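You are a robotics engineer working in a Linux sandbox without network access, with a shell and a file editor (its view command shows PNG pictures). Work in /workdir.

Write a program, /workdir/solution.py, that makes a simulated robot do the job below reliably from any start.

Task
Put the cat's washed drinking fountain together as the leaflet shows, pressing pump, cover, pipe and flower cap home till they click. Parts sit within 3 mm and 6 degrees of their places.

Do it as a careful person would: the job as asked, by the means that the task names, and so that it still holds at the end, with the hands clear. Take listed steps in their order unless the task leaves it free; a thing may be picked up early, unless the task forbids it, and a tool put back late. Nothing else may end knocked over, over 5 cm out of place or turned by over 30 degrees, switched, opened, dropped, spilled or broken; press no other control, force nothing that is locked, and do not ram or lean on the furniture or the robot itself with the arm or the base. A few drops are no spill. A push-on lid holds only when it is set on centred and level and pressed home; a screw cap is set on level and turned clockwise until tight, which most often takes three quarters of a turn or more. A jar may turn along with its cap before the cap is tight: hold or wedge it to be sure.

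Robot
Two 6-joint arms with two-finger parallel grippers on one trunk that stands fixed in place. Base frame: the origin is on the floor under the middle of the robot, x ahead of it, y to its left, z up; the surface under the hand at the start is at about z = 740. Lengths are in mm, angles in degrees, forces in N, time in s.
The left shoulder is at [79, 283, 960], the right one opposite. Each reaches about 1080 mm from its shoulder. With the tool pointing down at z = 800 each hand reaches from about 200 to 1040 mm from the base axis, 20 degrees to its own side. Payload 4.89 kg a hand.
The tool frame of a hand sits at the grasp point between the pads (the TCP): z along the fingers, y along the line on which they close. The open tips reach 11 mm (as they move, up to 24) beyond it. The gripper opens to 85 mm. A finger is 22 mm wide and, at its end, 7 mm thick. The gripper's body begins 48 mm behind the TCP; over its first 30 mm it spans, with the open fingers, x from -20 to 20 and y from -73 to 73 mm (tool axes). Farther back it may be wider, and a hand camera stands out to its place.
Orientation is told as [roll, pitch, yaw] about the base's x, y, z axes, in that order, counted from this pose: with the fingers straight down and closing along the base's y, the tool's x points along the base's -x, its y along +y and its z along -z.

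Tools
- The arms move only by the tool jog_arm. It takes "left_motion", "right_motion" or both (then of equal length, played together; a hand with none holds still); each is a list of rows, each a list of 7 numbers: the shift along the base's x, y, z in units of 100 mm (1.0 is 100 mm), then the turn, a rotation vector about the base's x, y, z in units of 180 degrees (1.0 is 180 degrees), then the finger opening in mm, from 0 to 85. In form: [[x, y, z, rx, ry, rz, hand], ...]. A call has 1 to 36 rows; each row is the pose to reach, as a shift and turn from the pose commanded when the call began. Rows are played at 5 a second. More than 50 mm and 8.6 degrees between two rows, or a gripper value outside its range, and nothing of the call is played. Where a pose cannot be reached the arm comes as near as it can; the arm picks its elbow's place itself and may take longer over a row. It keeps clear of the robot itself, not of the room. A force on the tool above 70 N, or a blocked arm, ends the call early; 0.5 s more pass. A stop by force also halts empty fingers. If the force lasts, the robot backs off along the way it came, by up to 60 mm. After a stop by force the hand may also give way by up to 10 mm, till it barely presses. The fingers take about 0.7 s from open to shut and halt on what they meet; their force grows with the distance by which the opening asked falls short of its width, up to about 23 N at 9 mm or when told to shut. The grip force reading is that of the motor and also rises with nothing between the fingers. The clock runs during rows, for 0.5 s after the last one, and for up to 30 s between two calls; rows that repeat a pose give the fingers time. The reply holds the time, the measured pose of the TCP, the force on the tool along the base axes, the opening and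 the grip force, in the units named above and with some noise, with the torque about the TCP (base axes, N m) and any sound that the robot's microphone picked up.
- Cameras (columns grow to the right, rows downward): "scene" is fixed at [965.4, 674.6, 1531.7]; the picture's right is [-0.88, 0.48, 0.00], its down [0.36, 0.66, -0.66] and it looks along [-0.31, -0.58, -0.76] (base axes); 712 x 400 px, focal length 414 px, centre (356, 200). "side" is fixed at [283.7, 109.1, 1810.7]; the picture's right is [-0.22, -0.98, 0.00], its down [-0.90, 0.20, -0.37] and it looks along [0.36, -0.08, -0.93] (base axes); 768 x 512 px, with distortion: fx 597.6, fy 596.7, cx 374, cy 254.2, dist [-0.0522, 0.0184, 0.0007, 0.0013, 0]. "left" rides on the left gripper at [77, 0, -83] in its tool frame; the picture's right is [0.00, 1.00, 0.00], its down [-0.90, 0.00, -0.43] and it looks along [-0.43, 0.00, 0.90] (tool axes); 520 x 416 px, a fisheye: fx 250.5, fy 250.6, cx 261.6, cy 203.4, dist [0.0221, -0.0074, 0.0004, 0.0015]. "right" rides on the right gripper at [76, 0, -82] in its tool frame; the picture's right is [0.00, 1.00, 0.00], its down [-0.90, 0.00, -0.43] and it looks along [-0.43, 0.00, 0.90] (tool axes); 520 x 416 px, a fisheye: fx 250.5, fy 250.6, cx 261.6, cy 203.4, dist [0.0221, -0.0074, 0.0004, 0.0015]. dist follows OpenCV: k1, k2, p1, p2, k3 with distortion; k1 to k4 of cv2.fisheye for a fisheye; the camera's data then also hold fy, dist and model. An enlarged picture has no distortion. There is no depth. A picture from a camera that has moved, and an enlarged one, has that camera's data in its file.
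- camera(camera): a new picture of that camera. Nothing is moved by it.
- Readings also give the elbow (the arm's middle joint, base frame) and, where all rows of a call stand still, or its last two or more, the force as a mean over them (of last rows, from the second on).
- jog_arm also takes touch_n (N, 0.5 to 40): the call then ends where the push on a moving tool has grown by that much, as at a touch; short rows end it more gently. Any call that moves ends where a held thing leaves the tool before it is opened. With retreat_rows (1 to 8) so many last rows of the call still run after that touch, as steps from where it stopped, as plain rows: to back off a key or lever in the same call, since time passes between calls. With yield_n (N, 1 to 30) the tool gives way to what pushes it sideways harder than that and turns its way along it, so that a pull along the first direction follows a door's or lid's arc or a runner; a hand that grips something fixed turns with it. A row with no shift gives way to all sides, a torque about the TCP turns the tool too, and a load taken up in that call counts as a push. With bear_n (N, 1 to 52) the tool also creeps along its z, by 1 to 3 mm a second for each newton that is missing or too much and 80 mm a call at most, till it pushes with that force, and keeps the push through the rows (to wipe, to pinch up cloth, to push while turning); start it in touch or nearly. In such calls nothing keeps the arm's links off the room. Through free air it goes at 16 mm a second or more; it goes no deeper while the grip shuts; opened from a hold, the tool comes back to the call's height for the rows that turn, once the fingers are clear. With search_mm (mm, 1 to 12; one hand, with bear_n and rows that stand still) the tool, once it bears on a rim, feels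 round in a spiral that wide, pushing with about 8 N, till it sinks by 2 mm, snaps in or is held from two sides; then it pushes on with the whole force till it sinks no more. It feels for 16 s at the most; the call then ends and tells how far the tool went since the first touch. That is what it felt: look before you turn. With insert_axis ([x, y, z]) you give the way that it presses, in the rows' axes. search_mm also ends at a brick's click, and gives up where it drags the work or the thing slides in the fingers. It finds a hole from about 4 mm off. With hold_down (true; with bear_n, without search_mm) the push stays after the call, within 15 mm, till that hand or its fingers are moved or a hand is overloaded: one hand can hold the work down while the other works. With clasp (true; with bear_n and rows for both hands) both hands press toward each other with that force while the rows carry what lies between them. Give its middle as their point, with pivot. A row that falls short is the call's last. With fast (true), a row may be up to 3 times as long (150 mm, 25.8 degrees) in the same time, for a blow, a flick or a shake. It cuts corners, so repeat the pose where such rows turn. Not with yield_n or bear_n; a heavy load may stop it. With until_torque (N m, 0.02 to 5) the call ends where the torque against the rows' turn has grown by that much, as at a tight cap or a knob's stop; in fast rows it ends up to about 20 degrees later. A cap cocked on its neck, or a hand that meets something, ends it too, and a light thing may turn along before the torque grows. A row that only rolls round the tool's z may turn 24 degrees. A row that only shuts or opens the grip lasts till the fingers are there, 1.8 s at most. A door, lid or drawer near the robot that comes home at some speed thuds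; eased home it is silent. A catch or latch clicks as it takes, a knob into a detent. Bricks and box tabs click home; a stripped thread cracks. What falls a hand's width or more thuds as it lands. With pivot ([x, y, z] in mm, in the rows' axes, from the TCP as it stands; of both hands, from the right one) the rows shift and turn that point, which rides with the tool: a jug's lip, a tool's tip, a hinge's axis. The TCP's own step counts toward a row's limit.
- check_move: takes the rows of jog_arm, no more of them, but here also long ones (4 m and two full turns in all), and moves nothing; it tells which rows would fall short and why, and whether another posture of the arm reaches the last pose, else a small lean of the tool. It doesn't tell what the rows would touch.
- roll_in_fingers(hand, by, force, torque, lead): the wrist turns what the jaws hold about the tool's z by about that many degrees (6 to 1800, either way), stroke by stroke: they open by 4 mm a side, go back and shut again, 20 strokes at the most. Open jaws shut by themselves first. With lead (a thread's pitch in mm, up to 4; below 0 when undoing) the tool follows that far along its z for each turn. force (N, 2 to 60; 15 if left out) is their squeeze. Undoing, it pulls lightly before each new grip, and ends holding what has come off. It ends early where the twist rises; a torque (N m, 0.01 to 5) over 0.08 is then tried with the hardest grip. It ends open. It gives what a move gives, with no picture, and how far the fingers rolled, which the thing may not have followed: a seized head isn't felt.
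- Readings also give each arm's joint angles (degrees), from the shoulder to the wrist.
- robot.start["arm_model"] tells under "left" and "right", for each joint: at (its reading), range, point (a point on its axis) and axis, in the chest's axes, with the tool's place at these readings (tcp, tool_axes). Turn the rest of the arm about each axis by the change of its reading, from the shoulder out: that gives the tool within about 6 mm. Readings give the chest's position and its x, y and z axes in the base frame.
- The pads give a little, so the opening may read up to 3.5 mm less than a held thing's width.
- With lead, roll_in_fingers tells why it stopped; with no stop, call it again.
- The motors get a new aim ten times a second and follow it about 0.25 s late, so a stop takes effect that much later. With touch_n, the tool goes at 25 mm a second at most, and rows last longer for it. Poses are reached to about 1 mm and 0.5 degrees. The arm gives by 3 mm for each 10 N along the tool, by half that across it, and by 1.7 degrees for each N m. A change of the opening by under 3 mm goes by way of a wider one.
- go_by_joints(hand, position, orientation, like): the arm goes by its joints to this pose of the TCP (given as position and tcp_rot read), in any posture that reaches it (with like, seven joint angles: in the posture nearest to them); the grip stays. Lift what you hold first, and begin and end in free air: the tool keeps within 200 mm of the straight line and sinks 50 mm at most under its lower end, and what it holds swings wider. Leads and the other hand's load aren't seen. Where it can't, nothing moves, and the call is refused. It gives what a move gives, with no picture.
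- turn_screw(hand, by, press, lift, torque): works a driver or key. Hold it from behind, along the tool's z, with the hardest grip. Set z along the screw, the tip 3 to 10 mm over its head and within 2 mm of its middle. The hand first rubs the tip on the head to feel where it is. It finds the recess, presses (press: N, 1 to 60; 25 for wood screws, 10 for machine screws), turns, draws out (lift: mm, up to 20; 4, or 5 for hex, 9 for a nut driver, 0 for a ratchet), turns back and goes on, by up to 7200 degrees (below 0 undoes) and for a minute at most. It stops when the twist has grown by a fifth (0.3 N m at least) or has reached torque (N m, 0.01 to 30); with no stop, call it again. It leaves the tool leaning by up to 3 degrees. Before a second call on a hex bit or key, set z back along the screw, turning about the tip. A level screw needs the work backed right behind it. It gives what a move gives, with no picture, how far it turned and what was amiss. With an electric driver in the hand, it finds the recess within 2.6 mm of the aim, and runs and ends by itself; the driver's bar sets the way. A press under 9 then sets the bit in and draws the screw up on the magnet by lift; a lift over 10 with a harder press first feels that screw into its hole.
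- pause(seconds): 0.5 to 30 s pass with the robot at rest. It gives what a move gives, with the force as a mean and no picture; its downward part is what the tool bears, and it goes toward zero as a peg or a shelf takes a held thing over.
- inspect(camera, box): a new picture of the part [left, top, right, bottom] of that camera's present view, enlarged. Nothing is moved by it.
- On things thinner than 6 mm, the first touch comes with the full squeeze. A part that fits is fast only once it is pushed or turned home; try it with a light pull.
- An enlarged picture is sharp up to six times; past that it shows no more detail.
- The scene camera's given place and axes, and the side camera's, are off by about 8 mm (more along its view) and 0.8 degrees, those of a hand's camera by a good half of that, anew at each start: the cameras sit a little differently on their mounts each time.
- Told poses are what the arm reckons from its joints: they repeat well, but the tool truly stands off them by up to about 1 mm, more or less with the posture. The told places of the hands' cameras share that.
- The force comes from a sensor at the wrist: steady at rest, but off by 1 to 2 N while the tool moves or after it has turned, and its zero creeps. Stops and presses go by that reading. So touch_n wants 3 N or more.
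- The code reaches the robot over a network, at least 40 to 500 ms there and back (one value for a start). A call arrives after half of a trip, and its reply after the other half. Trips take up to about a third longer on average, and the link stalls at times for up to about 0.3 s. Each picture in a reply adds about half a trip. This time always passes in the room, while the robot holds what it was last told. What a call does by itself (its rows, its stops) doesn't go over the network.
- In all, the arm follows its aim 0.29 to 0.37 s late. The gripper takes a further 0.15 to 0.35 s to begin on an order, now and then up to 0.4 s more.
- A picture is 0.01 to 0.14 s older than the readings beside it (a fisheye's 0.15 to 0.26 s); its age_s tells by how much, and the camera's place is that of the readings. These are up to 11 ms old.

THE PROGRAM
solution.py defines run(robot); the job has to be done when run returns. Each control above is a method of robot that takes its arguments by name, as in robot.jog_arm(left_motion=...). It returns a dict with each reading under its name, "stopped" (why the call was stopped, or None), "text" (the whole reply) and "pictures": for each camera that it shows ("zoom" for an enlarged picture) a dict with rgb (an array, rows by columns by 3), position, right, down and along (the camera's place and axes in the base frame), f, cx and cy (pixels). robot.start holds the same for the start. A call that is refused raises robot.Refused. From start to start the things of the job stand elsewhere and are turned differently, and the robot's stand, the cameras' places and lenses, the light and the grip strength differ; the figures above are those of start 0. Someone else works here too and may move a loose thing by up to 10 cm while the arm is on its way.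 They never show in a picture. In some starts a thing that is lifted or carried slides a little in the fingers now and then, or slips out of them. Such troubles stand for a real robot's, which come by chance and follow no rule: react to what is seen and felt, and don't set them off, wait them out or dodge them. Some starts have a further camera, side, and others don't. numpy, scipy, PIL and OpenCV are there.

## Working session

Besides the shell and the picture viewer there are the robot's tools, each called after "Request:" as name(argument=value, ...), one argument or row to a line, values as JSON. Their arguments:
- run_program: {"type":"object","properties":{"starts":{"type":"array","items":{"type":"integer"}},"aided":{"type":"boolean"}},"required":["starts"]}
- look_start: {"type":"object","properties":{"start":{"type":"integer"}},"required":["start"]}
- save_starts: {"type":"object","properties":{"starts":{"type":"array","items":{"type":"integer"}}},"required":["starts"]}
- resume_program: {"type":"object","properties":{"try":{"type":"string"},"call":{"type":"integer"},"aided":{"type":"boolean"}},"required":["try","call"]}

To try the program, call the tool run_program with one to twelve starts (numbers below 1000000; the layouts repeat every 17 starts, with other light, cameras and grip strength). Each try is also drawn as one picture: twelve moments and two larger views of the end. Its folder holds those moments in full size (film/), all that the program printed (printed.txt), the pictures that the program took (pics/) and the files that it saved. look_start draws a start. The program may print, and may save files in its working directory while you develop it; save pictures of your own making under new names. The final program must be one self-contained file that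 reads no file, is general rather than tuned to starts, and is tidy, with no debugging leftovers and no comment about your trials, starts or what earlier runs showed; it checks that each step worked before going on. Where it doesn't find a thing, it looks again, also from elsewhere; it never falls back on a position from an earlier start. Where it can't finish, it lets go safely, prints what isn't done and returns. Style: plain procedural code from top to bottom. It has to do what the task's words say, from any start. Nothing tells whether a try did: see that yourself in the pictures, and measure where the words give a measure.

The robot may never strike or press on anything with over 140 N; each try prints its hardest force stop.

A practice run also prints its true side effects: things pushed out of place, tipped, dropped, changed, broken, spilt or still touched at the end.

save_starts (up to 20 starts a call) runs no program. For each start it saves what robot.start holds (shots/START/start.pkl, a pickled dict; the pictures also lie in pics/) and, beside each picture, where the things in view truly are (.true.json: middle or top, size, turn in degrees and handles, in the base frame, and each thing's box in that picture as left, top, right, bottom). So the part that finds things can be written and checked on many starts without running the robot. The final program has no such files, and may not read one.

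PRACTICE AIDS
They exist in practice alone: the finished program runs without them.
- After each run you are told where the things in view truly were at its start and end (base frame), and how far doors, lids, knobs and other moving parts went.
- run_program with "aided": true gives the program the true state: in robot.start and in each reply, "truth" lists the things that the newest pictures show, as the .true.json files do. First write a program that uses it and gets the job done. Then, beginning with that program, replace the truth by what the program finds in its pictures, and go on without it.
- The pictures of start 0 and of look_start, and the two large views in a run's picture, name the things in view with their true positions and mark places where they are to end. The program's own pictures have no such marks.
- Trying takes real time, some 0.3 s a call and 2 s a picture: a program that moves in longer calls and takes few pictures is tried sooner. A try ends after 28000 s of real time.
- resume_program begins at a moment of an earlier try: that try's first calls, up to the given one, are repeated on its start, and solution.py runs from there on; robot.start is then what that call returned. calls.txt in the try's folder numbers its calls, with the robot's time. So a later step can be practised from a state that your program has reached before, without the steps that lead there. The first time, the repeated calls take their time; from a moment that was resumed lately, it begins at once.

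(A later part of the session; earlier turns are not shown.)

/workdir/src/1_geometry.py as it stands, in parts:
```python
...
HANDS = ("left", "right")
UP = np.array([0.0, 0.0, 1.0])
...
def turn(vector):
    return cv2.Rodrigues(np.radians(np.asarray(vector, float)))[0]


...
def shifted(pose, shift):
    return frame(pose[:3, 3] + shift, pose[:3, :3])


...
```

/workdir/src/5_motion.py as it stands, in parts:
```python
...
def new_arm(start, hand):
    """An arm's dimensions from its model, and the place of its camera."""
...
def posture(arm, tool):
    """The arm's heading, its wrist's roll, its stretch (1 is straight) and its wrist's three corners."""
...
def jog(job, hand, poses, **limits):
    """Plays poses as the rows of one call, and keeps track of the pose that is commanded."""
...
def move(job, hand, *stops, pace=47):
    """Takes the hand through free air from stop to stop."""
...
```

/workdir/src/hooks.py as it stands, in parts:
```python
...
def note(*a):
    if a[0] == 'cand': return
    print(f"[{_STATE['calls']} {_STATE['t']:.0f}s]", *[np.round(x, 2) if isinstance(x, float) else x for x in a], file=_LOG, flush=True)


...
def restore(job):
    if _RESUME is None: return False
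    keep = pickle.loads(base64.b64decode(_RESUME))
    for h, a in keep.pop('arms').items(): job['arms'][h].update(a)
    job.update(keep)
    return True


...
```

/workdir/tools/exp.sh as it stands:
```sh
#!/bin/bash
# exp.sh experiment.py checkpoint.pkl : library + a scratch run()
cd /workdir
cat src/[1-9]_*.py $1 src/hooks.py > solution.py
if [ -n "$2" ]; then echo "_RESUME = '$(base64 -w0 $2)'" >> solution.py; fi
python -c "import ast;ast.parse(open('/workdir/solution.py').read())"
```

```bash
cd /workdir
for s in 1 3 5 7 12 16; do echo "== $s"; grep -E "ease|SETBACK" runs/029_start$s/log.txt | grep -vE "ease (motor|pod|sleeve)" | cut -c1-420 | head -40; done | head -c 29000
```

```text
== 1
[90 176s] ease impeller 1:0.2/0.1/0.0@27.9 2:-0.3/-0.2/1.4@27.4 3:-0.8/-0.3/3.5@27.2 4:-1.4/0.0/5.6@27.0 
[90 176s] SETBACK the impeller doesn't go in
[103 196s] ease impeller 1:-0.3/0.5/0.7@28.3 2:-0.9/-0.3/2.6@27.8 3:-1.5/-0.4/4.5@27.5 4:-2.0/-0.1/6.8@27.3 
[103 196s] SETBACK the impeller doesn't go in
[119 221s] ease impeller 1:0.4/-0.0/0.1@28.3 2:-0.2/0.3/1.8@27.4 3:-3.2/-0.2/3.7@27.2 2:-0.6/0.1/0.3@27.2 3:-0.7/0.3/2.8@27.1 4:-0.0/0.8/0.0@24.1 5:0.2/0.2/-0.4@23.2 
[152 282s] ease cover 1:0.2/0.2/-0.7@12.3 2:-0.1/0.1/0.0@11.6 3:-0.7/0.4/-0.2@9.9 4:-0.8/0.4/0.2@8.9 5:-1.0/0.2/0.3@7.9 6:-0.7/-0.1/2.5@7.7 7:-1.5/0.2/4.9@6.8 snap
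[212 386s] ease pipe 1:0.2/-0.5/-0.2@85.5 2:-0.1/-0.6/0.0@84.5 3:0.3/0.1/0.2@83.6 4:-0.1/-0.5/0.1@82.4 5:-0.5/-0.7/-0.2@80.9 6:0.2/-0.4/0.2@79.9 7:0.2/-0.4/0.2@78.4 8:-0.3/-0.6/-0.1@77.6 
[256 455s] ease pipe 1:-0.3/0.1/-0.3@7.5 2:-1.1/0.6/-0.9@6.4 1:-0.0/0.5/0.0@7.1 2:-0.3/1.1/0.3@6.1 1:0.1/0.9/-0.1@7.2 0:-0.3/0.4/-0.3@8.1 1:0.1/-0.0/-0.2@7.2 2:0.2/0.3/-0.2@6.1 3:-0.0/0.9/2.2@5.8 2:-0.2/0.7/0.4@6.0 1:-0.1/0.4/0.2@7.1 2:-0.3/0.9/0.0@6.0 1:-0.7/0.3/-0.8@7.1 0:-0.4/0.1/-0.4@8.1 1:0.1/0.8/-0.3@6.7 0:-0.4/0.3/0.0@8.2 1:-0.1/0.4/-0.4@7.2 2:-0.0/0.3/-0.4@6.0 3:-0.2/0.9/2.0@5.6 2:-0.2/0.6/0.8@5.8 1:-0.0/0.9/
[258 458s] SETBACK the pipe didn't click
[276 488s] ease pipe 1:-0.1/0.2/0.3@7.1 2:0.4/0.3/0.0@6.0 3:0.3/-0.5/2.7@5.7 2:0.3/-0.7/0.7@5.9 1:0.1/-0.0/-0.3@7.0 2:0.4/-0.1/-0.1@6.1 3:0.1/-0.0/1.9@5.8 4:-0.6/0.1/3.3@4.9 snap
[315 550s] ease tray 1:0.1/-0.0/-0.2@17.4 2:-0.3/-0.0/-0.4@16.1 3:0.0/0.2/-0.4@14.7 4:-0.8/0.8/-0.5@13.7 3:-0.4/0.2/-0.1@14.8 4:-0.2/0.3/-0.2@13.6 5:-0.2/0.5/0.4@12.1 4:-0.6/0.3/0.0@14.0 3:0.0/0.6/-0.3@14.9 2:-0.0/0.3/-0.3@16.7 3:0.1/0.2/0.6@15.2 4:0.4/0.6/-0.1@13.8 3:-0.5/-0.3/-0.2@14.8 2:-0.3/0.3/0.4@16.6 3:0.2/0.3/-0.2@15.2 4:-0.0/-0.2/0.0@14.1 5:-0.0/-0.2/-0.4@12.8 
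[400 723s] SETBACK the right arm was stopped: stopped in row 5 (right hand): the held thing left the tool; the commanded pose is now the measured one
[490 872s] ease lid 1:0.8/-1.0/0.3@22.7 0:0.6/-1.0/-0.6@24.1 -1:0.3/-0.7/-0.7@25.6 -2:-0.2/-0.2/0.0@27.0 -1:0.3/-0.8/0.6@25.3 -2:0.7/-0.5/0.3@26.8 -3:0.1/-1.0/-0.5@27.6 -4:0.1/-0.8/0.1@28.9 -5:-0.3/-0.7/0.3@30.5 -6:0.4/-0.7/0.1@31.9 -7:-0.2/-0.2/-0.4@32.5 -6:0.4/-0.2/-0.1@31.5 -5:0.4/-0.3/0.5@30.1 -4:-0.0/-0.6/1.3@29.4 -5:0.5/-0.9/0.1@30.1 -6:0.7/-0.8/-0.2@31.5 -7:0.7/-1.1/-0.8@32.8 -8:0.2/-0.8/-0.3@33.7 -9:0.2/-0.9/
[490 872s] SETBACK the lid doesn't go in
[522 920s] ease lid 1:-0.5/-0.2/-0.3@23.3 0:-0.4/-0.3/-0.5@24.9 1:-0.6/0.0/-0.8@23.4 0:-0.5/-0.3/-0.8@24.8 -1:-0.4/-0.2/-0.9@26.2 0:-0.4/-0.8/-0.4@24.6 -1:-0.4/-0.4/-1.1@25.9 -2:-0.6/0.7/-0.7@27.4 -3:-0.3/0.2/-1.1@28.2 -2:-0.2/0.4/-0.6@27.1 -1:-0.8/0.5/-0.7@26.1 -2:-0.6/0.1/-0.3@27.1 -3:-1.4/-0.5/-1.2@28.5 -4:-1.0/0.1/-1.5@29.8 -5:-0.8/0.2/-0.8@30.5 -6:-0.8/-0.4/-0.8@32.0 -7:-0.5/0.1/-1.1@33.3 -6:-0.7/-0.5/-0.7@32.0 
[522 920s] SETBACK the lid doesn't go in
[538 944s] ease lid 1:0.2/-0.0/-0.1@23.4 2:-0.6/-0.4/-0.3@22.5 1:0.1/-0.2/-0.9@23.5 2:0.0/-0.4/-1.1@22.5 3:-0.3/-0.5/-1.1@20.8 4:0.0/0.0/-1.1@19.8 5:-0.4/-0.3/-0.8@18.8 
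[566 994s] ease collar 1:-0.3/0.2/-0.1@10.0 2:-0.4/-0.4/-0.2@7.8 1:-0.3/-0.2/-0.6@9.6 2:-0.2/-0.3/-0.3@8.4 3:-0.1/-0.2/0.0@6.7 
[611 1068s] ease ring 1:0.1/-0.8/-0.2@12.8 0:-0.1/-0.9/-0.7@13.6 -1:0.2/-0.4/-0.5@14.6 0:0.0/-0.5/0.2@13.6 1:0.2/-0.9/-0.1@12.6 0:0.2/-0.3/0.1@13.5 1:0.5/-0.3/-0.1@12.5 2:0.8/0.1/0.5@10.7 1:0.4/-0.1/-0.2@11.6 2:-0.0/-0.6/-0.3@10.6 1:0.5/-0.8/-0.5@11.6 0:0.6/-0.8/-0.7@13.8 -1:0.3/-0.3/-0.8@14.9 0:0.2/-0.7/-0.8@13.5 -1:0.4/0.0/-0.4@14.9 0:0.6/-0.5/0.3@13.6 -1:-0.3/-0.6/-0.4@14.5 -2:0.4/-0.3/-0.3@15.5 -1:-0.1/-0.7/-0.6@
[611 1068s] SETBACK the ring doesn't go in
[641 1112s] ease ring 1:0.3/0.0/-0.6@12.1 2:0.2/-1.1/-0.4@11.4 1:0.2/-0.5/-0.4@12.3 0:0.1/-0.4/-0.4@13.8 1:-0.2/-0.6/0.0@12.7 0:-0.3/-0.6/-0.1@13.7 -1:0.1/-0.3/-0.3@14.8 0:0.1/-0.7/-0.4@13.9 -1:-0.2/-0.3/-0.1@15.0 0:0.3/-0.5/0.1@14.0 -1:0.1/-0.5/0.2@14.9 0:0.2/-0.3/-0.2@13.5 1:0.2/0.8/0.1@12.6 0:-0.2/-0.1/-0.3@13.9 1:-0.3/-0.3/-0.3@12.5 2:0.6/-0.3/-0.2@11.7 1:-0.0/-0.8/-0.3@12.5 0:-0.1/-0.5/-0.2@13.7 1:0.2/-0.1/0.1@1
[669 1166s] ease cap 1:0.5/-0.5/-0.1@9.0 0:0.0/-0.2/-0.6@10.1 1:-0.0/-0.3/-0.1@9.3 2:-0.2/-0.3/-0.4@8.0 3:0.1/-0.2/-0.9@6.5 
[690 1204s] ease cap 1:0.3/-0.3/0.0@16.9 2:0.2/0.4/-0.1@15.2 3:0.1/-0.0/-0.2@14.5 4:0.3/0.0/0.5@13.3 5:-0.2/0.2/4.5@13.1 6:0.0/0.1/6.2@13.0 7:0.5/0.1/8.5@12.9 8:0.3/-0.1/10.4@12.8 9:-0.3/0.4/11.2@12.1 snap
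== 3
[91 178s] ease impeller 1:-0.3/0.3/-0.1@31.1 2:0.1/-0.1/-0.3@30.1 3:-0.5/0.0/0.3@28.1 4:-0.3/0.0/0.2@27.2 5:1.1/0.4/1.8@26.8 
[120 230s] ease cover 1:-0.2/-0.1/0.3@11.1 2:-0.3/0.0/0.0@10.0 3:-0.0/-0.3/0.3@9.2 4:0.3/0.1/0.8@7.6 5:0.4/-0.2/2.3@7.4 6:-1.1/0.5/3.5@6.4 snap
[178 336s] ease pipe 1:0.4/-0.3/-0.2@84.8 2:0.2/0.1/-0.2@83.9 3:0.5/0.2/-0.2@82.9 4:0.6/0.2/-0.1@82.0 5:0.5/0.3/0.0@80.0 6:0.7/0.2/0.1@79.3 7:1.0/0.1/0.3@78.0 8:0.7/0.3/0.1@77.2 
[222 410s] ease pipe 1:0.4/-0.0/0.4@7.4 2:0.3/0.6/0.4@6.6 1:0.1/0.6/0.2@7.5 0:0.4/0.6/0.1@8.5 -1:0.2/0.8/0.0@9.5 -2:0.3/0.8/0.0@10.5 -3:0.4/1.0/-0.1@12.2 -4:0.3/0.7/-0.6@13.2 -5:0.4/0.8/-0.5@14.2 -6:0.3/0.7/-0.5@15.8 -7:0.3/0.3/-0.5@16.8 -6:0.4/0.1/-0.2@15.7 -5:0.4/0.2/-0.3@14.9 -4:-0.3/0.8/-0.3@13.6 -5:0.3/0.5/-0.3@14.3 -6:0.3/0.4/-0.2@15.4 -5:0.5/0.4/-0.4@14.3 -6:0.3/0.5/-0.5@15.3 -7:0.1/0.2/0.2@16.4 -6:0.2/0.6/-0.
[224 413s] SETBACK the pipe didn't click
[241 443s] ease pipe 1:0.5/-0.3/-0.1@7.6 0:0.5/0.2/-0.5@8.4 1:0.4/-0.3/-0.5@7.4 2:0.3/-0.3/0.0@6.5 3:0.2/-0.5/0.1@5.5 4:-0.2/-0.2/2.3@5.0 5:0.1/0.3/3.0@4.0 snap
[286 519s] ease tray 1:-0.1/-0.6/0.1@15.0 0:-0.2/-0.3/-0.4@16.2 1:0.1/-0.4/-0.6@14.8 2:0.4/-0.2/-0.5@13.5 3:-0.0/-0.3/-0.4@12.4 4:0.2/-0.3/-0.3@11.0 5:0.7/-0.6/-0.2@10.6 4:0.1/-0.8/-0.6@11.3 3:0.2/-0.6/-0.4@12.4 2:0.6/-0.6/-0.6@14.5 1:0.2/-0.3/-0.7@15.0 2:0.2/-0.6/-0.9@13.6 1:0.1/-0.7/-0.5@15.1 0:0.3/-0.6/-0.7@16.0 -1:0.3/-0.4/-0.6@17.8 0:-0.4/-0.3/-0.6@16.3 1:-0.0/-0.2/-0.7@15.3 2:0.5/-0.4/-0.7@13.9 1:0.3/-0.7/-0.3@
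[286 519s] SETBACK the tray doesn't go in
[318 571s] ease tray 1:-0.1/-0.6/-0.2@15.1 0:0.1/-0.6/0.0@15.9 -1:-0.1/-0.9/-0.6@17.7 -2:0.2/-0.5/-0.5@18.5 -1:-0.0/-0.3/-0.1@17.0 0:0.1/-0.4/0.0@15.6 1:0.1/-0.1/-0.4@14.6 2:-0.1/-0.3/-0.1@13.2 3:-0.4/-0.5/0.3@12.9 2:-0.1/-1.0/0.1@13.7 1:0.2/-0.7/-0.3@14.6 0:0.1/-0.7/-0.7@16.2 -1:-0.1/-0.4/-0.5@17.2 0:-0.1/-0.3/-0.4@15.7 1:-0.7/-0.4/0.0@14.7 0:-0.3/-0.2/-0.2@16.3 1:-0.3/-0.3/0.1@15.0 2:-0.5/-0.5/0.2@13.6 1:-0.7/-0.4/
[318 571s] SETBACK the tray doesn't go in
[338 603s] ease tray 1:-0.0/-0.2/0.1@14.8 2:0.3/-0.5/0.2@13.4 1:0.4/-0.4/-0.1@14.8 0:0.5/-0.3/-0.4@15.9 -1:0.0/0.1/-0.3@17.1 0:0.4/0.3/-0.3@15.8 1:-0.1/0.2/-0.2@14.5 2:-0.1/-0.1/-0.4@13.3 3:0.2/-0.1/-0.1@11.9 4:0.1/-0.1/0.0@10.8 5:0.3/-0.0/0.0@10.5 
[403 730s] SETBACK the right arm fell short of its pose
[425 768s] SETBACK the right arm fell short of its pose
[447 807s] SETBACK the right arm fell short of its pose
[469 844s] SETBACK the right arm fell short of its pose
[491 883s] SETBACK the right arm fell short of its pose
== 5
[89 148s] ease impeller 1:-0.2/-0.1/0.2@31.3 2:0.1/-0.0/-0.2@30.2 3:-0.1/-0.1/-0.5@29.3 4:-0.3/0.1/-0.3@28.6 5:-0.0/-0.1/0.6@26.8 
[118 192s] ease cover 1:-0.1/-0.1/-0.5@13.6 2:0.1/-0.0/-0.3@12.0 3:0.1/-0.2/-0.5@10.7 4:-0.3/-0.3/-0.8@9.9 5:0.2/-0.3/1.1@9.5 6:-1.4/0.4/2.0@8.6 snap
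[178 282s] ease pipe 1:-0.1/0.1/0.3@84.5 2:0.3/0.2/0.1@83.6 3:0.4/0.3/-0.1@82.3 4:0.1/-0.0/0.1@81.3 5:-0.1/-0.1/0.2@80.3 6:0.3/0.2/0.2@78.6 7:-0.2/0.1/0.0@77.4 8:0.1/0.2/0.1@76.4 
[223 349s] ease pipe 1:0.2/-0.0/-0.1@7.0 2:0.8/-0.5/0.3@6.1 1:1.0/-0.2/-0.2@7.1 0:0.3/-0.3/-0.4@8.1 1:0.0/-0.4/-0.2@7.2 2:0.1/-0.2/-0.3@6.0 3:-0.5/-0.2/-0.5@4.9 2:-0.8/-0.7/-0.7@5.9 1:-0.2/-0.6/-0.6@7.1 0:-0.6/-0.5/0.2@7.9 -1:-0.7/0.1/-0.3@8.9 -2:-0.5/-0.3/-0.2@11.2 -3:-0.6/-0.5/-0.1@12.1 -4:-0.2/-0.1/-0.2@13.0 -3:0.5/-0.1/0.6@12.0 -2:0.2/-0.0/0.2@11.1 -1:-0.3/-0.6/0.2@9.1 -2:-0.3/-0.7/0.3@10.1 -3:-0.6/-0.1/-0.7@12.1
[252 390s] ease tray 1:0.3/0.2/0.5@19.5 2:0.4/0.4/0.8@18.5 3:0.5/0.3/0.8@17.2 2:-0.1/0.2/0.7@18.1 3:0.0/0.1/0.6@17.6 4:0.5/0.2/1.2@16.8 3:-0.0/0.4/0.4@17.0 4:-0.0/-0.1/0.2@15.7 5:0.2/-0.2/0.5@14.2 
[396 630s] ease lid 1:0.3/-0.1/-0.4@15.5 2:0.4/0.7/-0.4@14.1 1:0.4/0.2/-0.7@15.6 2:-0.0/0.3/-0.5@14.1 3:0.1/0.8/0.2@12.9 2:0.4/0.7/-0.2@13.8 1:-0.6/0.0/-0.1@15.3 0:0.5/-0.2/-0.8@16.7 1:0.1/-0.4/0.2@14.9 2:1.0/-0.6/-0.3@14.3 1:0.0/0.1/-0.1@15.5 2:-0.1/0.2/-0.4@14.4 3:0.5/-0.4/-0.5@12.7 2:0.3/0.1/-0.7@14.1 3:0.4/-0.6/-0.2@12.9 2:-0.3/-0.3/-0.3@14.4 3:0.2/0.3/0.3@12.7 4:-0.2/0.1/0.1@11.6 5:-0.0/0.3/-0.1@10.6 
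[425 680s] ease collar 1:0.2/-0.2/0.5@12.5 2:-0.1/-0.4/0.1@11.2 3:0.0/-0.4/0.2@10.3 
[453 725s] ease ring 1:-0.3/0.1/0.0@12.0 2:0.2/-0.1/0.5@10.2 3:-0.1/-0.5/0.2@9.0 
[484 768s] ease cap 1:0.6/-0.5/0.3@8.8 0:0.1/-0.1/-0.3@9.9 1:0.2/0.1/0.4@9.0 2:0.7/-0.0/0.2@6.8 1:0.2/-0.7/0.1@8.2 0:-0.2/0.1/-0.3@9.8 1:0.4/0.1/-0.1@8.7 2:0.4/0.2/0.5@7.6 3:0.4/-0.2/-0.1@5.8 
[528 828s] ease cap 1:-0.6/0.2/-1.2@14.9 0:-0.7/0.1/-0.7@16.1 -1:-0.5/0.3/-0.8@18.0 0:-0.5/0.6/-0.1@16.8 -1:0.2/0.2/-0.9@18.0 0:0.1/0.4/-0.8@17.0 1:-0.8/0.7/-1.0@15.3 0:-0.3/1.1/-1.0@16.4 -1:-0.1/0.8/-0.8@17.4 -2:-0.5/1.0/-0.7@19.2 -3:-0.1/0.7/-0.2@20.1 -4:-0.5/1.1/-0.5@21.3 -5:-0.4/0.9/-0.7@22.3 -6:-0.4/-0.1/-1.1@24.0 -5:-0.3/0.1/-0.6@22.8 -4:-1.0/0.7/-0.6@21.2 -5:-0.5/1.1/-0.7@22.3 -6:-0.6/1.1/-0.7@23.4 -7:-0.4/-0.
[530 830s] SETBACK the cap didn't click
[571 887s] ease cap 1:-0.0/-0.6/0.2@15.9 0:0.1/0.4/-0.2@16.8 1:0.1/0.1/-0.2@15.9 2:-0.5/-0.3/-0.5@14.0 1:-0.2/0.4/-0.4@15.3 2:0.6/-0.2/0.2@13.9 1:-0.2/-0.2/0.0@15.1 2:-0.5/0.2/0.3@14.0 3:-0.5/0.1/-0.3@13.0 4:-0.2/-0.2/0.9@12.4 5:-0.4/-0.2/3.1@12.3 6:-0.6/-0.2/4.9@12.2 5:0.2/-0.6/3.0@12.1 4:-0.0/-0.1/0.2@12.2 5:0.0/-0.5/2.2@12.1 6:0.0/0.6/4.4@12.0 5:0.0/0.2/2.7@12.0 6:-0.3/0.4/4.5@12.0 7:-0.4/0.6/6.2@11.9 6:-0.5/0.6/6
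== 7
[40 79s] SETBACK the motor isn't where it was
[130 246s] ease impeller 1:-0.2/-0.3/0.3@28.7 2:-0.0/-1.3/0.1@27.6 3:0.1/-0.3/0.0@26.7 4:-0.7/-0.8/0.1@25.6 5:-0.1/-1.2/3.1@25.1 
[138 265s] SETBACK the left arm fell short of its pose
[162 314s] SETBACK the left arm fell short of its pose
[185 364s] SETBACK the left arm fell short of its pose
[208 415s] SETBACK the left arm fell short of its pose
[232 466s] SETBACK the left arm fell short of its pose
[255 520s] SETBACK the left arm fell short of its pose
[278 571s] SETBACK the left arm fell short of its pose
== 12
[20 43s] SETBACK a place to look from is out of reach
[51 110s] SETBACK the bowl wasn't found
[75 150s] SETBACK a place to look from is out of reach
[100 195s] SETBACK a place to look from is out of reach
[125 240s] SETBACK a place to look from is out of reach
[153 294s] SETBACK the left arm fell short of its pose
[177 333s] SETBACK a place to look from is out of reach
[205 387s] SETBACK the left arm fell short of its pose
== 16
[89 159s] ease impeller 1:-0.0/-0.1/-0.4@29.8 2:0.0/-0.2/-0.3@28.9 3:0.0/-0.2/0.1@27.2 4:0.8/-0.2/1.8@26.7 5:1.5/-0.6/2.8@26.1 
[94 167s] SETBACK there is no way to grip the cover
[117 214s] SETBACK the cover isn't where it was
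[160 292s] ease cover 1:0.0/-0.2/-0.2@12.3 2:0.1/-0.1/-0.1@11.2 3:-0.6/-0.2/0.1@10.1 4:-0.5/-0.1/1.1@8.8 5:0.2/-0.3/2.4@8.6 6:-1.7/0.3/3.1@7.5 snap
[164 298s] SETBACK the sleeve wasn't found
[237 418s] ease pipe 1:0.2/-0.3/0.2@84.9 2:0.3/-0.1/-0.4@83.7 3:0.7/-0.5/-0.6@82.9 4:0.4/-0.9/0.6@82.2 5:0.6/0.1/3.4@81.7 6:-0.3/-0.0/0.0@79.6 7:0.5/0.3/-0.1@77.9 8:0.4/0.1/0.1@76.8 
[281 483s] ease pipe 1:0.0/-0.3/-0.1@6.7 2:0.4/-0.8/1.5@5.4 1:0.5/-0.3/-0.4@5.8 2:0.7/-0.2/0.8@5.2 1:0.8/0.3/-0.3@6.4 0:0.7/0.3/-0.6@7.4 -1:0.5/-0.4/-1.2@8.5 -2:1.0/-0.2/-1.1@9.4 -3:0.7/-0.2/-1.0@10.4 -4:0.2/-0.1/-0.4@12.1 -3:0.9/0.2/-0.7@10.6 -4:0.7/-0.0/-0.4@11.8 -5:1.1/0.3/-0.5@13.1 -6:0.9/0.0/-0.7@14.2 -7:1.1/-0.3/-0.8@15.8 -8:0.8/-0.4/-0.6@16.9 -9:1.4/-0.2/-0.4@18.1 -10:1.6/-0.2/-1.1@19.1 -11:1.3/0.2/-0.8@19.9 -
[283 486s] SETBACK the pipe didn't click
[326 550s] ease pipe 1:-0.2/0.2/-0.2@5.8 2:-0.7/-0.5/0.6@5.4 1:-0.7/-0.2/-0.1@5.5 0:-0.3/0.1/0.1@7.0 1:-0.6/-0.5/0.2@5.8 0:-0.4/0.5/0.2@6.9 -1:-0.5/0.4/-0.2@8.1 -2:-0.7/0.7/-0.4@9.0 -3:-1.0/0.8/-0.7@10.5 -4:-0.5/0.4/-0.4@11.6 -5:-0.6/-0.1/0.5@12.7 -6:-1.1/0.7/-0.2@14.4 -7:-0.8/0.4/-0.5@15.3 -8:-1.0/0.3/-1.2@16.3 -9:-0.5/0.4/-0.5@17.8 -10:-0.2/-0.5/-0.4@18.8 -9:-0.1/0.0/0.0@17.7 -8:-0.0/-0.1/0.3@16.9 -7:-0.4/0.6/-0.1@
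[328 553s] SETBACK the pipe didn't click
[361 602s] ease pipe 1:-0.5/0.3/-0.8@5.5 2:-0.4/-0.4/2.0@5.2 1:-0.6/-0.4/0.8@5.4 0:0.5/0.2/-0.3@6.5 -1:0.0/0.2/-1.1@7.5 0:-0.2/-1.4/-1.0@6.5 -1:-0.5/-0.0/-1.1@7.6 0:0.2/0.1/-1.3@6.3 1:0.8/0.6/-0.2@5.5 0:-0.5/-0.7/-0.3@6.7 -1:0.3/-0.4/-0.8@7.7 0:0.4/-0.8/-0.3@6.4 -1:-0.5/-0.9/-0.6@7.7 -2:-0.8/-0.7/-0.5@8.9 -3:-0.4/-0.9/-1.2@9.9 -4:-0.1/0.5/-0.5@11.1 -3:0.3/0.4/-0.2@9.9 -2:0.1/-0.0/-0.1@9.1 -1:-0.1/0.1/-0.5@7.9 0:-0.3/
[404 666s] ease tray 1:0.4/0.2/0.3@19.4 2:1.0/0.6/-0.7@18.1 1:1.0/0.1/-0.7@19.4 0:-0.0/-0.1/-0.6@20.7 1:0.8/-0.3/-0.4@19.4 0:1.2/-0.3/-0.6@20.7 -1:0.2/0.1/-0.9@21.7 0:0.7/-0.5/-0.8@20.7 -1:0.7/-0.2/-0.7@22.0 -2:-0.1/-0.4/-0.6@22.7 -1:0.7/0.3/-0.1@21.4 -2:0.5/0.2/0.1@23.4 -3:1.0/0.2/-0.3@24.3 -4:1.3/-0.5/-0.4@25.5 -5:1.4/0.1/-0.6@26.2 -6:1.2/0.5/-0.9@27.8 -7:1.3/0.2/-1.0@28.9 -8:0.6/0.5/-0.8@30.4 -9:0.9/0.8/-0.6@31.2 
[404 666s] SETBACK the tray doesn't go in
[437 713s] ease tray 1:-0.4/0.7/0.7@19.3 0:-0.4/0.5/0.5@20.1 -1:-1.0/0.8/1.1@22.0 -2:-0.3/0.3/0.2@22.9 -1:-0.3/0.6/0.2@22.2 -2:-0.2/0.2/-0.8@22.8 -1:0.6/0.0/0.2@21.3 -2:-1.0/0.4/0.2@23.1 -3:-0.0/0.4/0.4@24.1 -2:-0.7/0.5/0.5@22.8 -3:-0.5/0.3/0.6@24.7 -2:-0.5/0.1/0.2@23.5 -1:-0.5/0.4/-0.5@22.2 -2:-0.0/0.5/0.3@22.9 -1:-0.6/1.1/0.4@22.1 -2:-0.7/0.3/0.2@22.7 -3:-0.1/0.1/0.2@24.3 -2:-0.6/-0.0/0.0@22.9 -3:-0.5/0.8/0.3@24.9 
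[437 713s] SETBACK the tray doesn't go in
[459 743s] ease tray 1:-0.0/-0.2/0.0@19.7 2:-0.4/0.1/0.3@18.2 3:0.0/-0.4/0.0@16.9 4:-1.3/0.1/-0.2@15.6 3:-0.2/-0.6/-0.5@16.4 2:-0.4/0.1/-0.4@18.1 3:-0.4/-0.3/0.2@16.9 2:-0.7/0.2/-0.3@18.0 1:-0.1/-0.4/-0.2@18.7 2:0.1/-0.4/-0.7@17.7 3:-0.3/0.2/-0.5@17.2 4:-0.1/-0.1/-0.3@15.8 5:-0.0/-0.1/0.1@14.4 
[605 992s] ease lid 1:-0.9/-0.2/-0.9@17.1 0:-0.5/-0.2/-0.6@18.7 -1:-0.5/-0.1/-0.4@19.1 0:-0.2/-0.5/0.2@18.3 1:-0.6/-0.1/-1.0@16.8 0:-0.9/-0.1/-0.4@18.3 -1:-0.7/0.3/-0.2@19.9 -2:-0.6/0.3/-0.6@20.3 -3:-0.4/0.1/-1.0@22.0 -2:-0.1/0.2/-0.6@20.3 -1:-0.2/0.2/0.1@19.8 0:-0.7/-0.2/-0.5@18.0 -1:-0.7/-0.2/-0.3@19.7 -2:-0.9/-0.1/-0.5@21.1 -3:-1.2/0.2/-0.3@21.5 -4:-1.0/-0.1/-1.4@23.1 -5:-1.0/-0.6/-0.9@24.3 -6:-1.0/0.3/-1.2@25.9 -
[605 992s] SETBACK the lid doesn't go in
```

```bash
cd /workdir; echo; grep "ease cap" runs/029_start5/log.txt | tail -1 | cut -c380-; tail -8 runs/029_start5/log.txt | grep -v ease | cut -c1-200; echo == 1; grep -n "" runs/029_start1/log.txt | sed -n '/^[0-9]*:\[3[89][0-9] /,/^[0-9]*:\[45[0-9] /p' | grep -v "truth" | cut -c1-200 | head -40; echo == 7; sed -n 1,200p runs/029_start7/log.txt | grep -v truth | cut -c1-160 | sed -n 10,75p
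```

```text
4.5@12.0 7:-0.4/0.6/6.2@11.9 6:-0.5/0.6/6.4@11.9 5:-0.2/-0.2/2.9@12.0 6:-0.7/0.3/4.5@12.0 5:0.1/-0.1/2.3@12.1 6:-0.1/0.1/4.1@12.0 7:-0.3/-0.0/6.3@11.9 8:-0.8/0.2/10.0@11.6 7:0.9/-0.7/7.0@11.9 6:0.1/0.1/4.1@12.0 7:-0.5/-0.0/6.1@11.9 8:0.2/0.4/9.7@11.7 9:0.1/-0.4/10.6@10.9 snap
[530 830s]   truth fountain parts board [682.0, -124.0, 754.0] [740.0, 768.0] tilt 0 yaw -135.0 bowl [719.0, -161.0, 788.0]
[530 830s]   truth cat fountain leaflet [895.0, -369.0, 873.0] [740.0, 1005.0] tilt 0 yaw -127.0 bowl [719.0, -161.0, 788.0]
[535 837s] sight lid 0.72 [0.27 0.23 0.43] [ 718.91 -159.77  818.4 ]
[536 837s] mate cap 0.81 [ 0.02 -0.22  0.01] [ 0.04  0.11 -0.  ]
[571 887s]    jog {} F [0.3, -0.7, 10.7] w 0.0 z 910.9 {'heard': 'snap'}
[572 889s]    jog {} F [0.6, -0.5, -0.7] w 0.0 z 954.5 {'heard': 'pop'}
[573 890s] checkpoint pressed_cap
== 1
250:[382 679s] gripped pod 45.6 21.9 miss [ 0.21 -0.12 -0.03]
251:[385 683s] held pod 0.73 [13.02  0.2  27.56] moved [-0.25  0.14 -0.2 ] [ 0.06 -0.23 -0.04]
252:[385 683s] aside pod [ 567.38 -121.22  783.13] True
253:[387 693s]    jog {'touch_n': 6} F [-0.1, 0.4, 0.8] w 45.6 z 782.7 {'stopped': 'stopped in row 22 (left hand): the force on the tool changed by as muc'}
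254:[390 700s] plan pod right 16.5 lean 0 pitch 0 59.8
255:[393 708s] loose pod 0.71 [ 570.51 -123.37  752.6 ] 0.0
256:[395 711s] loose pod 0.71 [ 570.27 -123.38  752.3 ] 0.0
257:[398 719s] gripped pod 45.6 22.0 miss [-0.26  0.69  0.06]
258:[400 723s]    jog {} F [0.6, 0.1, 0.3] w 0.0 z 939.7 {'stopped': 'stopped in row 5 (right hand): the held thing left the tool; the comma', 'heard': 'thud'}
259:[400 723s] SETBACK the right arm was stopped: stopped in row 5 (right hand): the held thing left the tool; the commanded pose is now the measured one
260:[400 723s] checkpoint setback
277:[419 744s] found lid 0.73 [ 591. -302.  767.] 0
278:[419 744s] found collar 0.84 [712. 122. 760.] 1
279:[419 744s] found cap 0.83 [769. 195. 756.] 41
280:[419 744s] found ring 0.82 [ 412. -376.  761.] 1
281:[419 744s] found pod 0.73 [536. -25. 755.] 17
282:[419 744s] checkpoint survey
284:[419 744s] plan pod right 20.9 lean 17 pitch 0 59.8
285:[422 760s] loose pod 0.72 [537.41 -26.54 747.56] 17.8
286:[424 762s] loose pod 0.77 [537.39 -26.43 747.46] 17.8
287:[427 770s] gripped pod 45.9 20.7 miss [-0.34 -0.28  0.05]
288:[430 774s] held pod 0.76 [-0.17 -0.06 28.51] moved [ 0.19 -0.14  0.42] [ 0.64  0.55 -0.  ]
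289:[432 778s] sight bowl 0.58 [ 0.24  0.82 -0.49] [ 719.67 -159.96  752.64]
290:[433 778s] mate tray 0.65 [-0.04 -0.61 -0.11] [-0.21 -0.25  0.  ]
291:[435 782s] held pod 0.69 [-0.15 -0.02 28.52] moved [0.02 0.04 0.01] [-0.04  0.07  0.  ]
292:[436 784s] settle [-0.26  0.14 -0.  ] [ 0.21 -0.05  0.01]
293:[437 784s] held pod 0.74 [-0.15 -0.02 28.51] moved [-0.    0.   -0.01] [-0. -0.  0.]
294:[437 784s] above pod [ 0.24 -0.24  3.15]
295:[443 794s] ease pod 1:0.5/-0.1/0.0@42.5 2:0.4/-0.6/0.0@41.3 3:0.3/0.1/-0.1@40.3 4:0.6/0.3/-0.5@39.3 5:-0.3/-0.2/-0.3@38.3 
296:[443 794s] down pod [-0.07 -0.29  2.15]
297:[447 801s] placed pod 0.59 [-0.82 -0.24  1.09] 1.7 0
298:[447 801s] checkpoint pod
302:[447 801s] plan lid right 3.7 lean 0 pitch 0 43.9
303:[449 804s] loose lid 0.79 [ 590.42 -302.85  753.48] 0.0
304:[451 807s] loose lid 0.67 [ 590.33 -302.7   752.58] 0.0
== 7
[18 39s] calibrated right [ 1.05 -5.03  1.32] [-0.45  0.11  0.21] [ 649.22 -230.42  751.1 ] 0.54
[20 43s] board 0.548704 [ 613.22 -194.42  751.1 ] -135.0
[36 56s] found tray 0.8 [789. -89. 763.] 0
[36 56s] found lid 0.67 [ 505. -378.  766.] 0
[36 56s] found collar 0.81 [911.  12. 757.] 1
[36 56s] found ring 0.8 [ 404. -509.  760.] 1
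[36 56s] found pod 0.69 [586. -75. 760.] 0
[36 56s] found pod 0.68 [ 334. -404.  759.] 6
[36 56s] found motor 0.67 [841.  86. 764.] 1
[36 56s] found cap 0.65 [ 549. -154.  759.] 5
[36 56s] found pod 0.65 [689.  -1. 760.] 3
[36 56s] found pipe 0.63 [ 363. -295.  794.] 0
[36 56s] found sleeve 0.53 [ 482. -113.  766.] 0
[36 56s] found cover 0.52 [ 232. -322.  754.] 1
[36 56s] found impeller 0.36 [415.  18. 747.] 70
[36 56s] checkpoint survey
[36 56s] plan motor left 16.4 lean 1 pitch 0 53.9
[38 77s] loose motor 0.85 [840.02  86.2  752.59] 0.0
[40 79s] loose motor 0.02 [850.6   85.59 751.98] 0.0
[40 79s] SETBACK the motor isn't where it was
[40 79s] checkpoint setback
[59 99s] found tray 0.79 [789. -89. 763.] 0
[59 99s] found lid 0.64 [ 506. -379.  766.] 0
[59 99s] found collar 0.84 [911.  12. 758.] 0
[59 99s] found ring 0.8 [ 404. -509.  759.] 1
[59 99s] found cap 0.74 [ 549. -153.  759.] 1
[59 99s] found pod 0.71 [690.  -0. 761.] 2
[59 99s] found pod 0.7 [586. -74. 759.] 0
[59 99s] found pod 0.68 [ 333. -404.  760.] 1
[59 99s] found pipe 0.68 [ 363. -296.  794.] 0
[59 99s] found motor 0.64 [753.  88. 764.] 1
[59 99s] found sleeve 0.58 [ 482. -113.  767.] 0
[59 99s] found cover 0.5 [ 232. -323.  754.] 1
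[59 99s] found impeller 0.54 [601.  35. 749.] 79
[59 99s] checkpoint survey
[59 99s] plan motor right 10.9 lean 1 pitch 0 53.9
[61 123s] loose motor 0.8 [753.42  88.13 750.62] 0.0
[63 125s] loose motor 0.74 [752.93  88.12 750.03] 0.0
[66 133s] gripped motor 39.6 38.7 miss [0.09 0.29 0.44]
[69 137s] held motor 0.76 [ 0.21  0.76 31.29] moved [0.06 0.93 0.52] [ 0.07 -0.11 -0.  ]
[71 141s] sight bowl 0.52 [ 0.12 -0.02 -0.08] [ 649.34 -230.43  751.02]
[73 143s] held motor 0.81 [ 0.23  0.8  31.22] moved [ 0.02  0.04 -0.07] [-0.04 -0.07 -0.  ]
[74 146s] settle [ 0.38  0.4  -0.  ] [ 0.23 -0.08  0.  ]
[75 148s] settle [-0.42 -0.2  -0.  ] [ 0.23 -0.08  0.  ]
[76 150s] settle [-0.02  0.    0.  ] [ 0.23 -0.08  0.  ]
[77 150s] held motor 0.77 [ 0.38  0.79 31.13] moved [ 0.15 -0.01 -0.09] [0.03 0.15 0.  ]
[77 150s] above motor [-0.18 -0.13  2.45]
[85 162s]    jog {} F [-2.3, -1.6, 0.7] w 39.2 z 787.8 {'heard': 'snap'}
[85 162s] ease motor 1:-0.1/0.1/-0.4@93.4 2:-0.0/-0.2/-0.4@92.2 3:-0.1/-0.3/-0.2@90.8 4:-0.4/-0.2/-0.4@89.8 5:-0.2/0.5/-0.2@88.9 6:-0.3/0.3/2.2@88.6 7:-2.0/-0.5
[85 162s] down motor [-0.28  0.02 -0.35]
[89 169s] placed motor 0.85 [-0.39  0.04  0.13] 0.0 0
[89 169s] checkpoint motor
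[89 169s] plan impeller right 29.7 lean 55 pitch 24 35.9
[91 176s] loose impeller 0.53 [614.03  25.68 741.  ] 75.3
[93 179s] loose impeller 0.56 [612.46  27.02 745.26] 77.7
[96 186s] gripped impeller 21.6 38.7 miss [-0.15  0.02 -0.33]
[99 190s] held impeller 0.56 [ 8.81  1.11 41.86] moved [ 0.53  1.3  -0.45] [-0.84 -0.77  0.37]
[99 190s] aside impeller [ 503.73 -216.62  793.07] True
[101 201s]    jog {'touch_n': 6} F [1.2, 0.3, 0.0] w 21.6 z 794.0 {'stopped': 'stopped in row 21 (right hand): the force on the tool changed by as mu'}
[104 208s] plan impeller right 15.4 lean 0 pitch 0 35.9
[106 211s] loose impeller 0.7 [ 511.23 -210.5   753.28] 0.0
[108 213s] loose impeller 0.65 [ 510.3  -210.41  753.49] 0.0
[111 220s] gripped impeller 22.0 38.3 miss [-0.22  0.2   0.18]
[114 224s] held impeller 0.58 [-0.51 -0.08 43.15] moved [-0.48 -0.02  1.34] [ 2.39  0.8  -0.01]
[116 227s] sight bowl 0.51 [-0.34  0.25 -0.25] [ 649.   -230.18  750.77]
[117 227s] mate motor 0.86 [ 0.04 -0.02 -0.17] [ 0.05 -0.14  0.  ]
```

```bash
cd /workdir; echo == 12; grep -v truth runs/029_start12/log.txt | head -24 | cut -c1-160; echo == 16;  grep -v truth runs/029_start16/log.txt | grep -vE "ease|held|sight|mate|settle|above|down" | sed -n 9,100p | cut -c1-140; echo == 3; grep -v truth runs/029_start3/log.txt | grep -B4 "fell short" | head -8 | cut -c1-160
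```

```text
== 12
[3 7s] bowl view 0.64
[5 11s] bowl view 0.66
[7 14s] bowl view 0.66
[9 18s] bowl view 0.63
[9 18s] calibrated left [-5.31  1.71  5.79] [-0.17 -0.02 -0.11] [ 718.53 -232.15  751.37] 0.63
[12 27s] bowl view 0.32
[14 31s] bowl view 0.3
[16 34s] bowl view 0.61
[18 38s] bowl view 0.24
[18 38s] calibrated right [-5.43 -7.16 11.67] [ 0.   -0.05  0.17] [ 718.27 -233.18  751.82] 0.24
[20 43s] bowl view 0.06
[20 43s] SETBACK a place to look from is out of reach
[20 43s] checkpoint setback
[30 58s] bowl view 0.34
[32 62s] bowl view 0.42
[34 65s] bowl view 0.65
[36 69s] bowl view 0.63
[36 69s] calibrated left [-5.73  1.78  5.66] [-0.2  -0.03 -0.08] [ 718.56 -232.42  751.43] 0.61
[39 78s] bowl view 0.31
[41 82s] bowl view 0.3
[43 84s] bowl view 0.6
[45 89s] bowl view 0.32
[45 89s] calibrated right [-4.48 -7.29 11.35] [0.07 0.09 0.01] [ 718.16 -231.55  750.1 ] 0.28
[47 94s] bowl view 0.07
== 16
[18 39s] bowl view 0.37
[18 39s] calibrated right [  3.16  10.01 -11.03] [ 1.09 -0.19  0.04] [ 719.49 -160.59  752.1 ] 0.45
[20 43s] board 0.43742266 [ 683.49 -124.59  752.1 ] -135.0
[36 56s] found tray 0.8 [942. -28. 763.] 0
[36 56s] found lid 0.71 [ 575. -307.  763.] 1
[36 56s] found ring 0.84 [ 427. -367.  760.] 0
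[36 56s] found collar 0.8 [954. 207. 752.] 13
[36 56s] found cap 0.78 [627. -13. 759.] 1
[36 56s] found pod 0.75 [1006.  132.  754.] 20
[36 56s] found pipe 0.74 [ 432. -225.  794.] 1
[36 56s] found pod 0.73 [816.  28. 760.] 1
[36 56s] found pod 0.68 [ 348. -281.  761.] 3
[36 56s] found impeller 0.61 [ 471. -107.  753.] 1
[36 56s] found motor 0.6 [749. 181. 759.] 27
[36 56s] found cover 0.57 [683.  13. 763.] 2
[36 56s] found sleeve 0.53 [ 576. -101.  768.] 1
[36 56s] checkpoint survey
[36 56s] plan motor left 23.2 lean 27 pitch 0 53.9
[38 80s] loose motor 0.74 [753.12 176.94 748.25] 26.5
[40 82s] loose motor 0.81 [753.47 177.06 747.89] 26.4
[43 90s] gripped motor 40.0 38.7 miss [-0.08  0.1   0.48]
[60 116s]    jog {} F [-2.0, 0.3, -0.1] w 40.0 z 788.5 {'heard': 'snap'}
[64 122s] placed motor 0.83 [-0.2  -0.11  0.07] 0.3 0
[64 122s] checkpoint motor
[64 122s] plan impeller left 23.2 lean 1 pitch 0 35.9
[66 125s] loose impeller 0.67 [ 470.67 -105.49  742.35] 0.0
[68 128s] loose impeller 0.67 [ 469.71 -104.87  742.41] 0.0
[71 135s] gripped impeller 21.6 38.8 miss [ 0.99  0.37 -0.14]
[94 167s] placed impeller 0.72 [ 0.28 -0.26  0.69] 0.9 0
[94 167s] checkpoint impeller
[94 167s] SETBACK there is no way to grip the cover
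[94 167s] checkpoint setback
[113 189s] found tray 0.81 [942. -27. 763.] 0
[113 189s] found lid 0.7 [ 575. -308.  762.] 1
[113 189s] found ring 0.86 [ 427. -367.  759.] 0
[113 189s] found cap 0.8 [628. -14. 759.] 0
[113 189s] found collar 0.78 [954. 208. 753.] 13
[113 189s] found pod 0.76 [1007.  132.  754.] 20
[113 189s] found pipe 0.76 [ 432. -226.  793.] 1
[113 189s] found pod 0.67 [ 347. -281.  760.] 1
[113 189s] found pod 0.66 [817.  29. 760.] 1
[113 189s] found sleeve 0.6 [ 576. -101.  767.] 1
[113 189s] found cover 0.6 [683.  12. 763.] 2
[113 189s] checkpoint survey
[113 189s] plan cover right 21.0 lean 6 pitch 8 53.7
[115 212s] loose cover 0.7 [684.37  14.39 752.37] 0.1
[117 214s] loose cover 0.01 [685.53   4.77 751.58] 0.0
[117 214s] SETBACK the cover isn't where it was
[117 214s] checkpoint setback
[136 236s] found tray 0.79 [942. -27. 763.] 0
[136 236s] found lid 0.78 [ 575. -307.  764.] 1
[136 236s] found ring 0.85 [ 427. -366.  760.] 1
[136 236s] found cap 0.84 [627. -13. 761.] 2
[136 236s] found collar 0.79 [954. 208. 753.] 13
[136 236s] found pod 0.75 [817.  28. 760.] 1
[136 236s] found pod 0.72 [1006.  132.  755.] 21
[136 236s] found pipe 0.6 [ 432. -225.  795.] 1
[136 236s] found cover 0.59 [731. -14. 764.] 2
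[136 236s] found pod 0.59 [ 347. -280.  762.] 3
[136 236s] checkpoint survey
[136 236s] plan cover left 26.7 lean 6 pitch 8 47.7
[138 258s] loose cover 0.7 [730.99 -13.91 753.37] 0.0
[140 261s] loose cover 0.75 [731.01 -14.01 752.68] 0.0
[143 269s] gripped cover 39.6 38.9 miss [-0.13  0.62  0.05]
[160 292s]    jog {} F [-1.8, 2.6, 0.8] w 39.6 z 807.5 {'heard': 'snap'}
[164 298s] placed cover 0.85 [-0.18  0.04  0.94] 0.0 0
[164 298s] checkpoint cover
[164 298s] SETBACK the sleeve wasn't found
[164 298s] checkpoint setback
[183 318s] found tray 0.8 [942. -28. 763.] 0
[183 318s] found lid 0.73 [ 575. -307.  763.] 1
[183 318s] found ring 0.85 [ 427. -367.  760.] 1
[183 318s] found collar 0.8 [954. 207. 753.] 13
[183 318s] found cap 0.79 [627. -14. 759.] 1
[183 318s] found pod 0.74 [1006.  132.  755.] 20
[183 318s] found pipe 0.74 [ 432. -225.  794.] 1
[183 318s] found pod 0.72 [816.  28. 760.] 1
[183 318s] found pod 0.69 [ 348. -281.  761.] 2
[183 318s] found sleeve 0.54 [ 576. -102.  768.] 1
[183 318s] checkpoint survey
[183 318s] plan sleeve right 0.5 lean 1 pitch 0 72.7
[185 336s] loose sleeve 0.79 [ 577.2  -100.25  750.9 ] 0.2
[187 338s] loose sleeve 0.76 [578.84 -99.29 750.74] 0.2
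[190 346s] gripped sleeve 58.4 38.6 miss [ 0.77 -0.45  0.7 ]
[211 378s] placed sleeve 0.84 [-2.08 -1.61 -0.35] 0.9 0
[211 378s] checkpoint sleeve
[211 378s] plan pipe right 0.4 lean 1 pitch 0 32
[213 381s] loose pipe 0.61 [ 434.72 -224.22  752.18] 0.2
[215 384s] loose pipe 0.62 [ 435.55 -223.66  752.04] 0.2
[218 393s] gripped pipe 17.2 38.8 miss [0.38 0.27 0.25]
[241 424s] placed pipe 0.67 [-0.23  0.21  2.  ] 0.7 0
[241 424s] checkpoint pipe
== 3
[396 713s] down pod [0.24 0.17 1.54]
[400 720s] placed pod 0.69 [ 0.3   0.02 -0.2 ] 0.1 0
[400 720s] checkpoint pod
[400 720s] plan pod right 30.1 lean 26 pitch 0 59.8
[403 730s] SETBACK the right arm fell short of its pose
--
[422 752s] found ring 0.83 [462. -57. 761.] 1
[422 752s] found pod 0.67 [306. 327. 757.] 25
```

```bash
cd /workdir
cat > exp/e7.py <<'E'

def run(robot):
    job = {"robot": robot, "reply": robot.start, "arms": {hand: new_arm(robot.start, hand) for hand in HANDS}, 'clicked': set(), 'pushed': None}
    restore(job); hand = 'left'; held, seat = job['x']
    a = job['arms'][hand]; az = posture(a, a['aim'])[0]; R = turn([0, 0, az])
    top = shifted(a['aim'], 40 * UP)
    move(job, hand, top)
    for sec, n in ((0.5, 12), (1, 10), (2, 8), (4, 8), (10, 5)):
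        F = np.array([robot.pause(seconds=sec)['left_force'] for _ in range(n)])
        print('pause', sec, 'mean', F.mean(0), 'sd', F.std(0, ddof=1), 'diff', np.diff(F, axis=0).std(0) / 1.41)
    for rows in (3, 6, 12):
        F = np.array([jog(job, hand, [a['aim']] * rows)['left_force'] for _ in range(8)])
        print('rows', rows, 'mean', F.mean(0), 'sd', F.std(0, ddof=1))
    print(job['reply']['text'][:900], file=_LOG)
    for step in (1.2, 1.2, 1.2, 2.0, 2.0, 0.7):
        move(job, hand, shifted(top, 30 * UP)); move(job, hand, top); out = []
        a['aim'] = top
        for i in list(range(1, 9)) + list(range(7, 2, -1)):
            goal = shifted(top, -i * step * UP)
            jog(job, hand, [goal] * 2)
            r = robot.pause(seconds=2)
            e = (np.array(r['left_position']) - goal[:3, 3]) @ R
            out.append(np.r_[e, np.array(r['left_force']) @ R])
        out = np.array(out)
        note('step', step); note(out.T)
E
tools/exp.sh exp/e7.py runs/021_start15/ck_23_above.pkl
```

```text
(no output)
```

Request:
resume_program(
  try="021_start15",
  call=167,
)

```text
start 15: the program ran to its end; ended at 560 s after 98 calls; force stops 0; side effects: none; picture: runs/030_start15/film.png
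truly, at the start (base frame, mm): pump impeller middle [542.0, 85.0, 765.0], turned -172.0 degrees; foam sleeve middle [395.0, -76.0, 767.0], turned 27.0 degrees; filter tray middle [805.0, 39.0, 761.0], turned -143.0 degrees; carbon filter pod middle [845.0, 324.0, 747.0], turned -100.0 degrees; carbon filter pod middle [471.0, 52.0, 754.0], turned 131.0 degrees; carbon filter pod middle [250.0, -231.0, 759.0], turned 53.0 degrees; fountain lid middle [506.0, -237.0, 765.0], turned -135.0 degrees; leaf collar middle [781.0, 242.0, 759.0], turned 150.0 degrees; petal ring middle [400.0, -371.0, 759.0], turned 178.0 degrees; pump motor middle [694.0, 123.0, 765.0], turned -135.0 degrees; pump cover middle [501.0, -18.0, 765.0], turned -138.0 degrees; riser pipe middle [362.0, -154.0, 794.0], turned -135.0 degrees; flower cap middle [592.0, 66.0, 760.0], turned 26.0 degrees; fountain bowl middle [648.0, -90.0, 788.0], turned -135.0 degrees; fountain parts board middle [612.0, -53.0, 754.0], turned -135.0 degrees; cat fountain leaflet middle [885.0, -184.0, 873.0], turned -135.0 degrees
truly, at the end (base frame, mm): foam sleeve middle [648.0, -91.0, 777.0], turned 38.0 degrees; filter tray middle [805.0, 39.0, 761.0], turned -143.0 degrees; carbon filter pod middle [845.0, 324.0, 747.0], turned -100.0 degrees; carbon filter pod middle [471.0, 52.0, 754.0], turned 131.0 degrees; carbon filter pod middle [250.0, -231.0, 759.0], turned 53.0 degrees; fountain lid middle [506.0, -237.0, 765.0], turned -135.0 degrees; leaf collar middle [781.0, 242.0, 759.0], turned 150.0 degrees; petal ring middle [400.0, -371.0, 759.0], turned 178.0 degrees; pump cover middle [648.0, -90.0, 794.0], turned -79.0 degrees; riser pipe middle [648.0, -90.0, 838.0], turned -120.0 degrees; flower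 cap middle [648.0, -90.0, 881.0], turned 11.0 degrees; fountain bowl middle [648.0, -90.0, 788.0], turned -135.0 degrees; fountain parts board middle [612.0, -53.0, 754.0], turned -135.0 degrees; cat fountain leaflet middle [885.0, -184.0, 873.0], turned -135.0 degrees
pause 0.5 mean [ 0.97  0.03 -1.07] sd [0.23 0.15 0.29] diff [0.25 0.17 0.25]
pause 1 mean [ 0.95 -0.09 -0.91] sd [0.16 0.17 0.13] diff [0.16 0.12 0.11]
pause 2 mean [ 0.88 -0.11 -0.48] sd [0.16 0.25 0.16] diff [0.18 0.23 0.1 ]
pause 4 mean [ 0.65 -0.12 -0.46] sd [0.13 0.14 0.17] diff [0.1  0.15 0.18]
pause 10 mean [ 0.66  0.1  -0.34] sd [0.23 0.23 0.17] diff [0.13 0.17 0.19]
rows 3 mean [ 0.5   0.12 -0.55] sd [0.18 0.13 0.15]
rows 6 mean [ 0.83  0.17 -0.54] sd [0.09 0.21 0.21]
rows 12 mean [ 0.8   0.12 -0.59] sd [0.19 0.24 0.16]
 ^^^^^^^^^^^^^^
ValueError: The truth value of an array with more than one element is ambiguous. Use a.any() or a.all()

sim 559.8 cpu 0 calls 96
```

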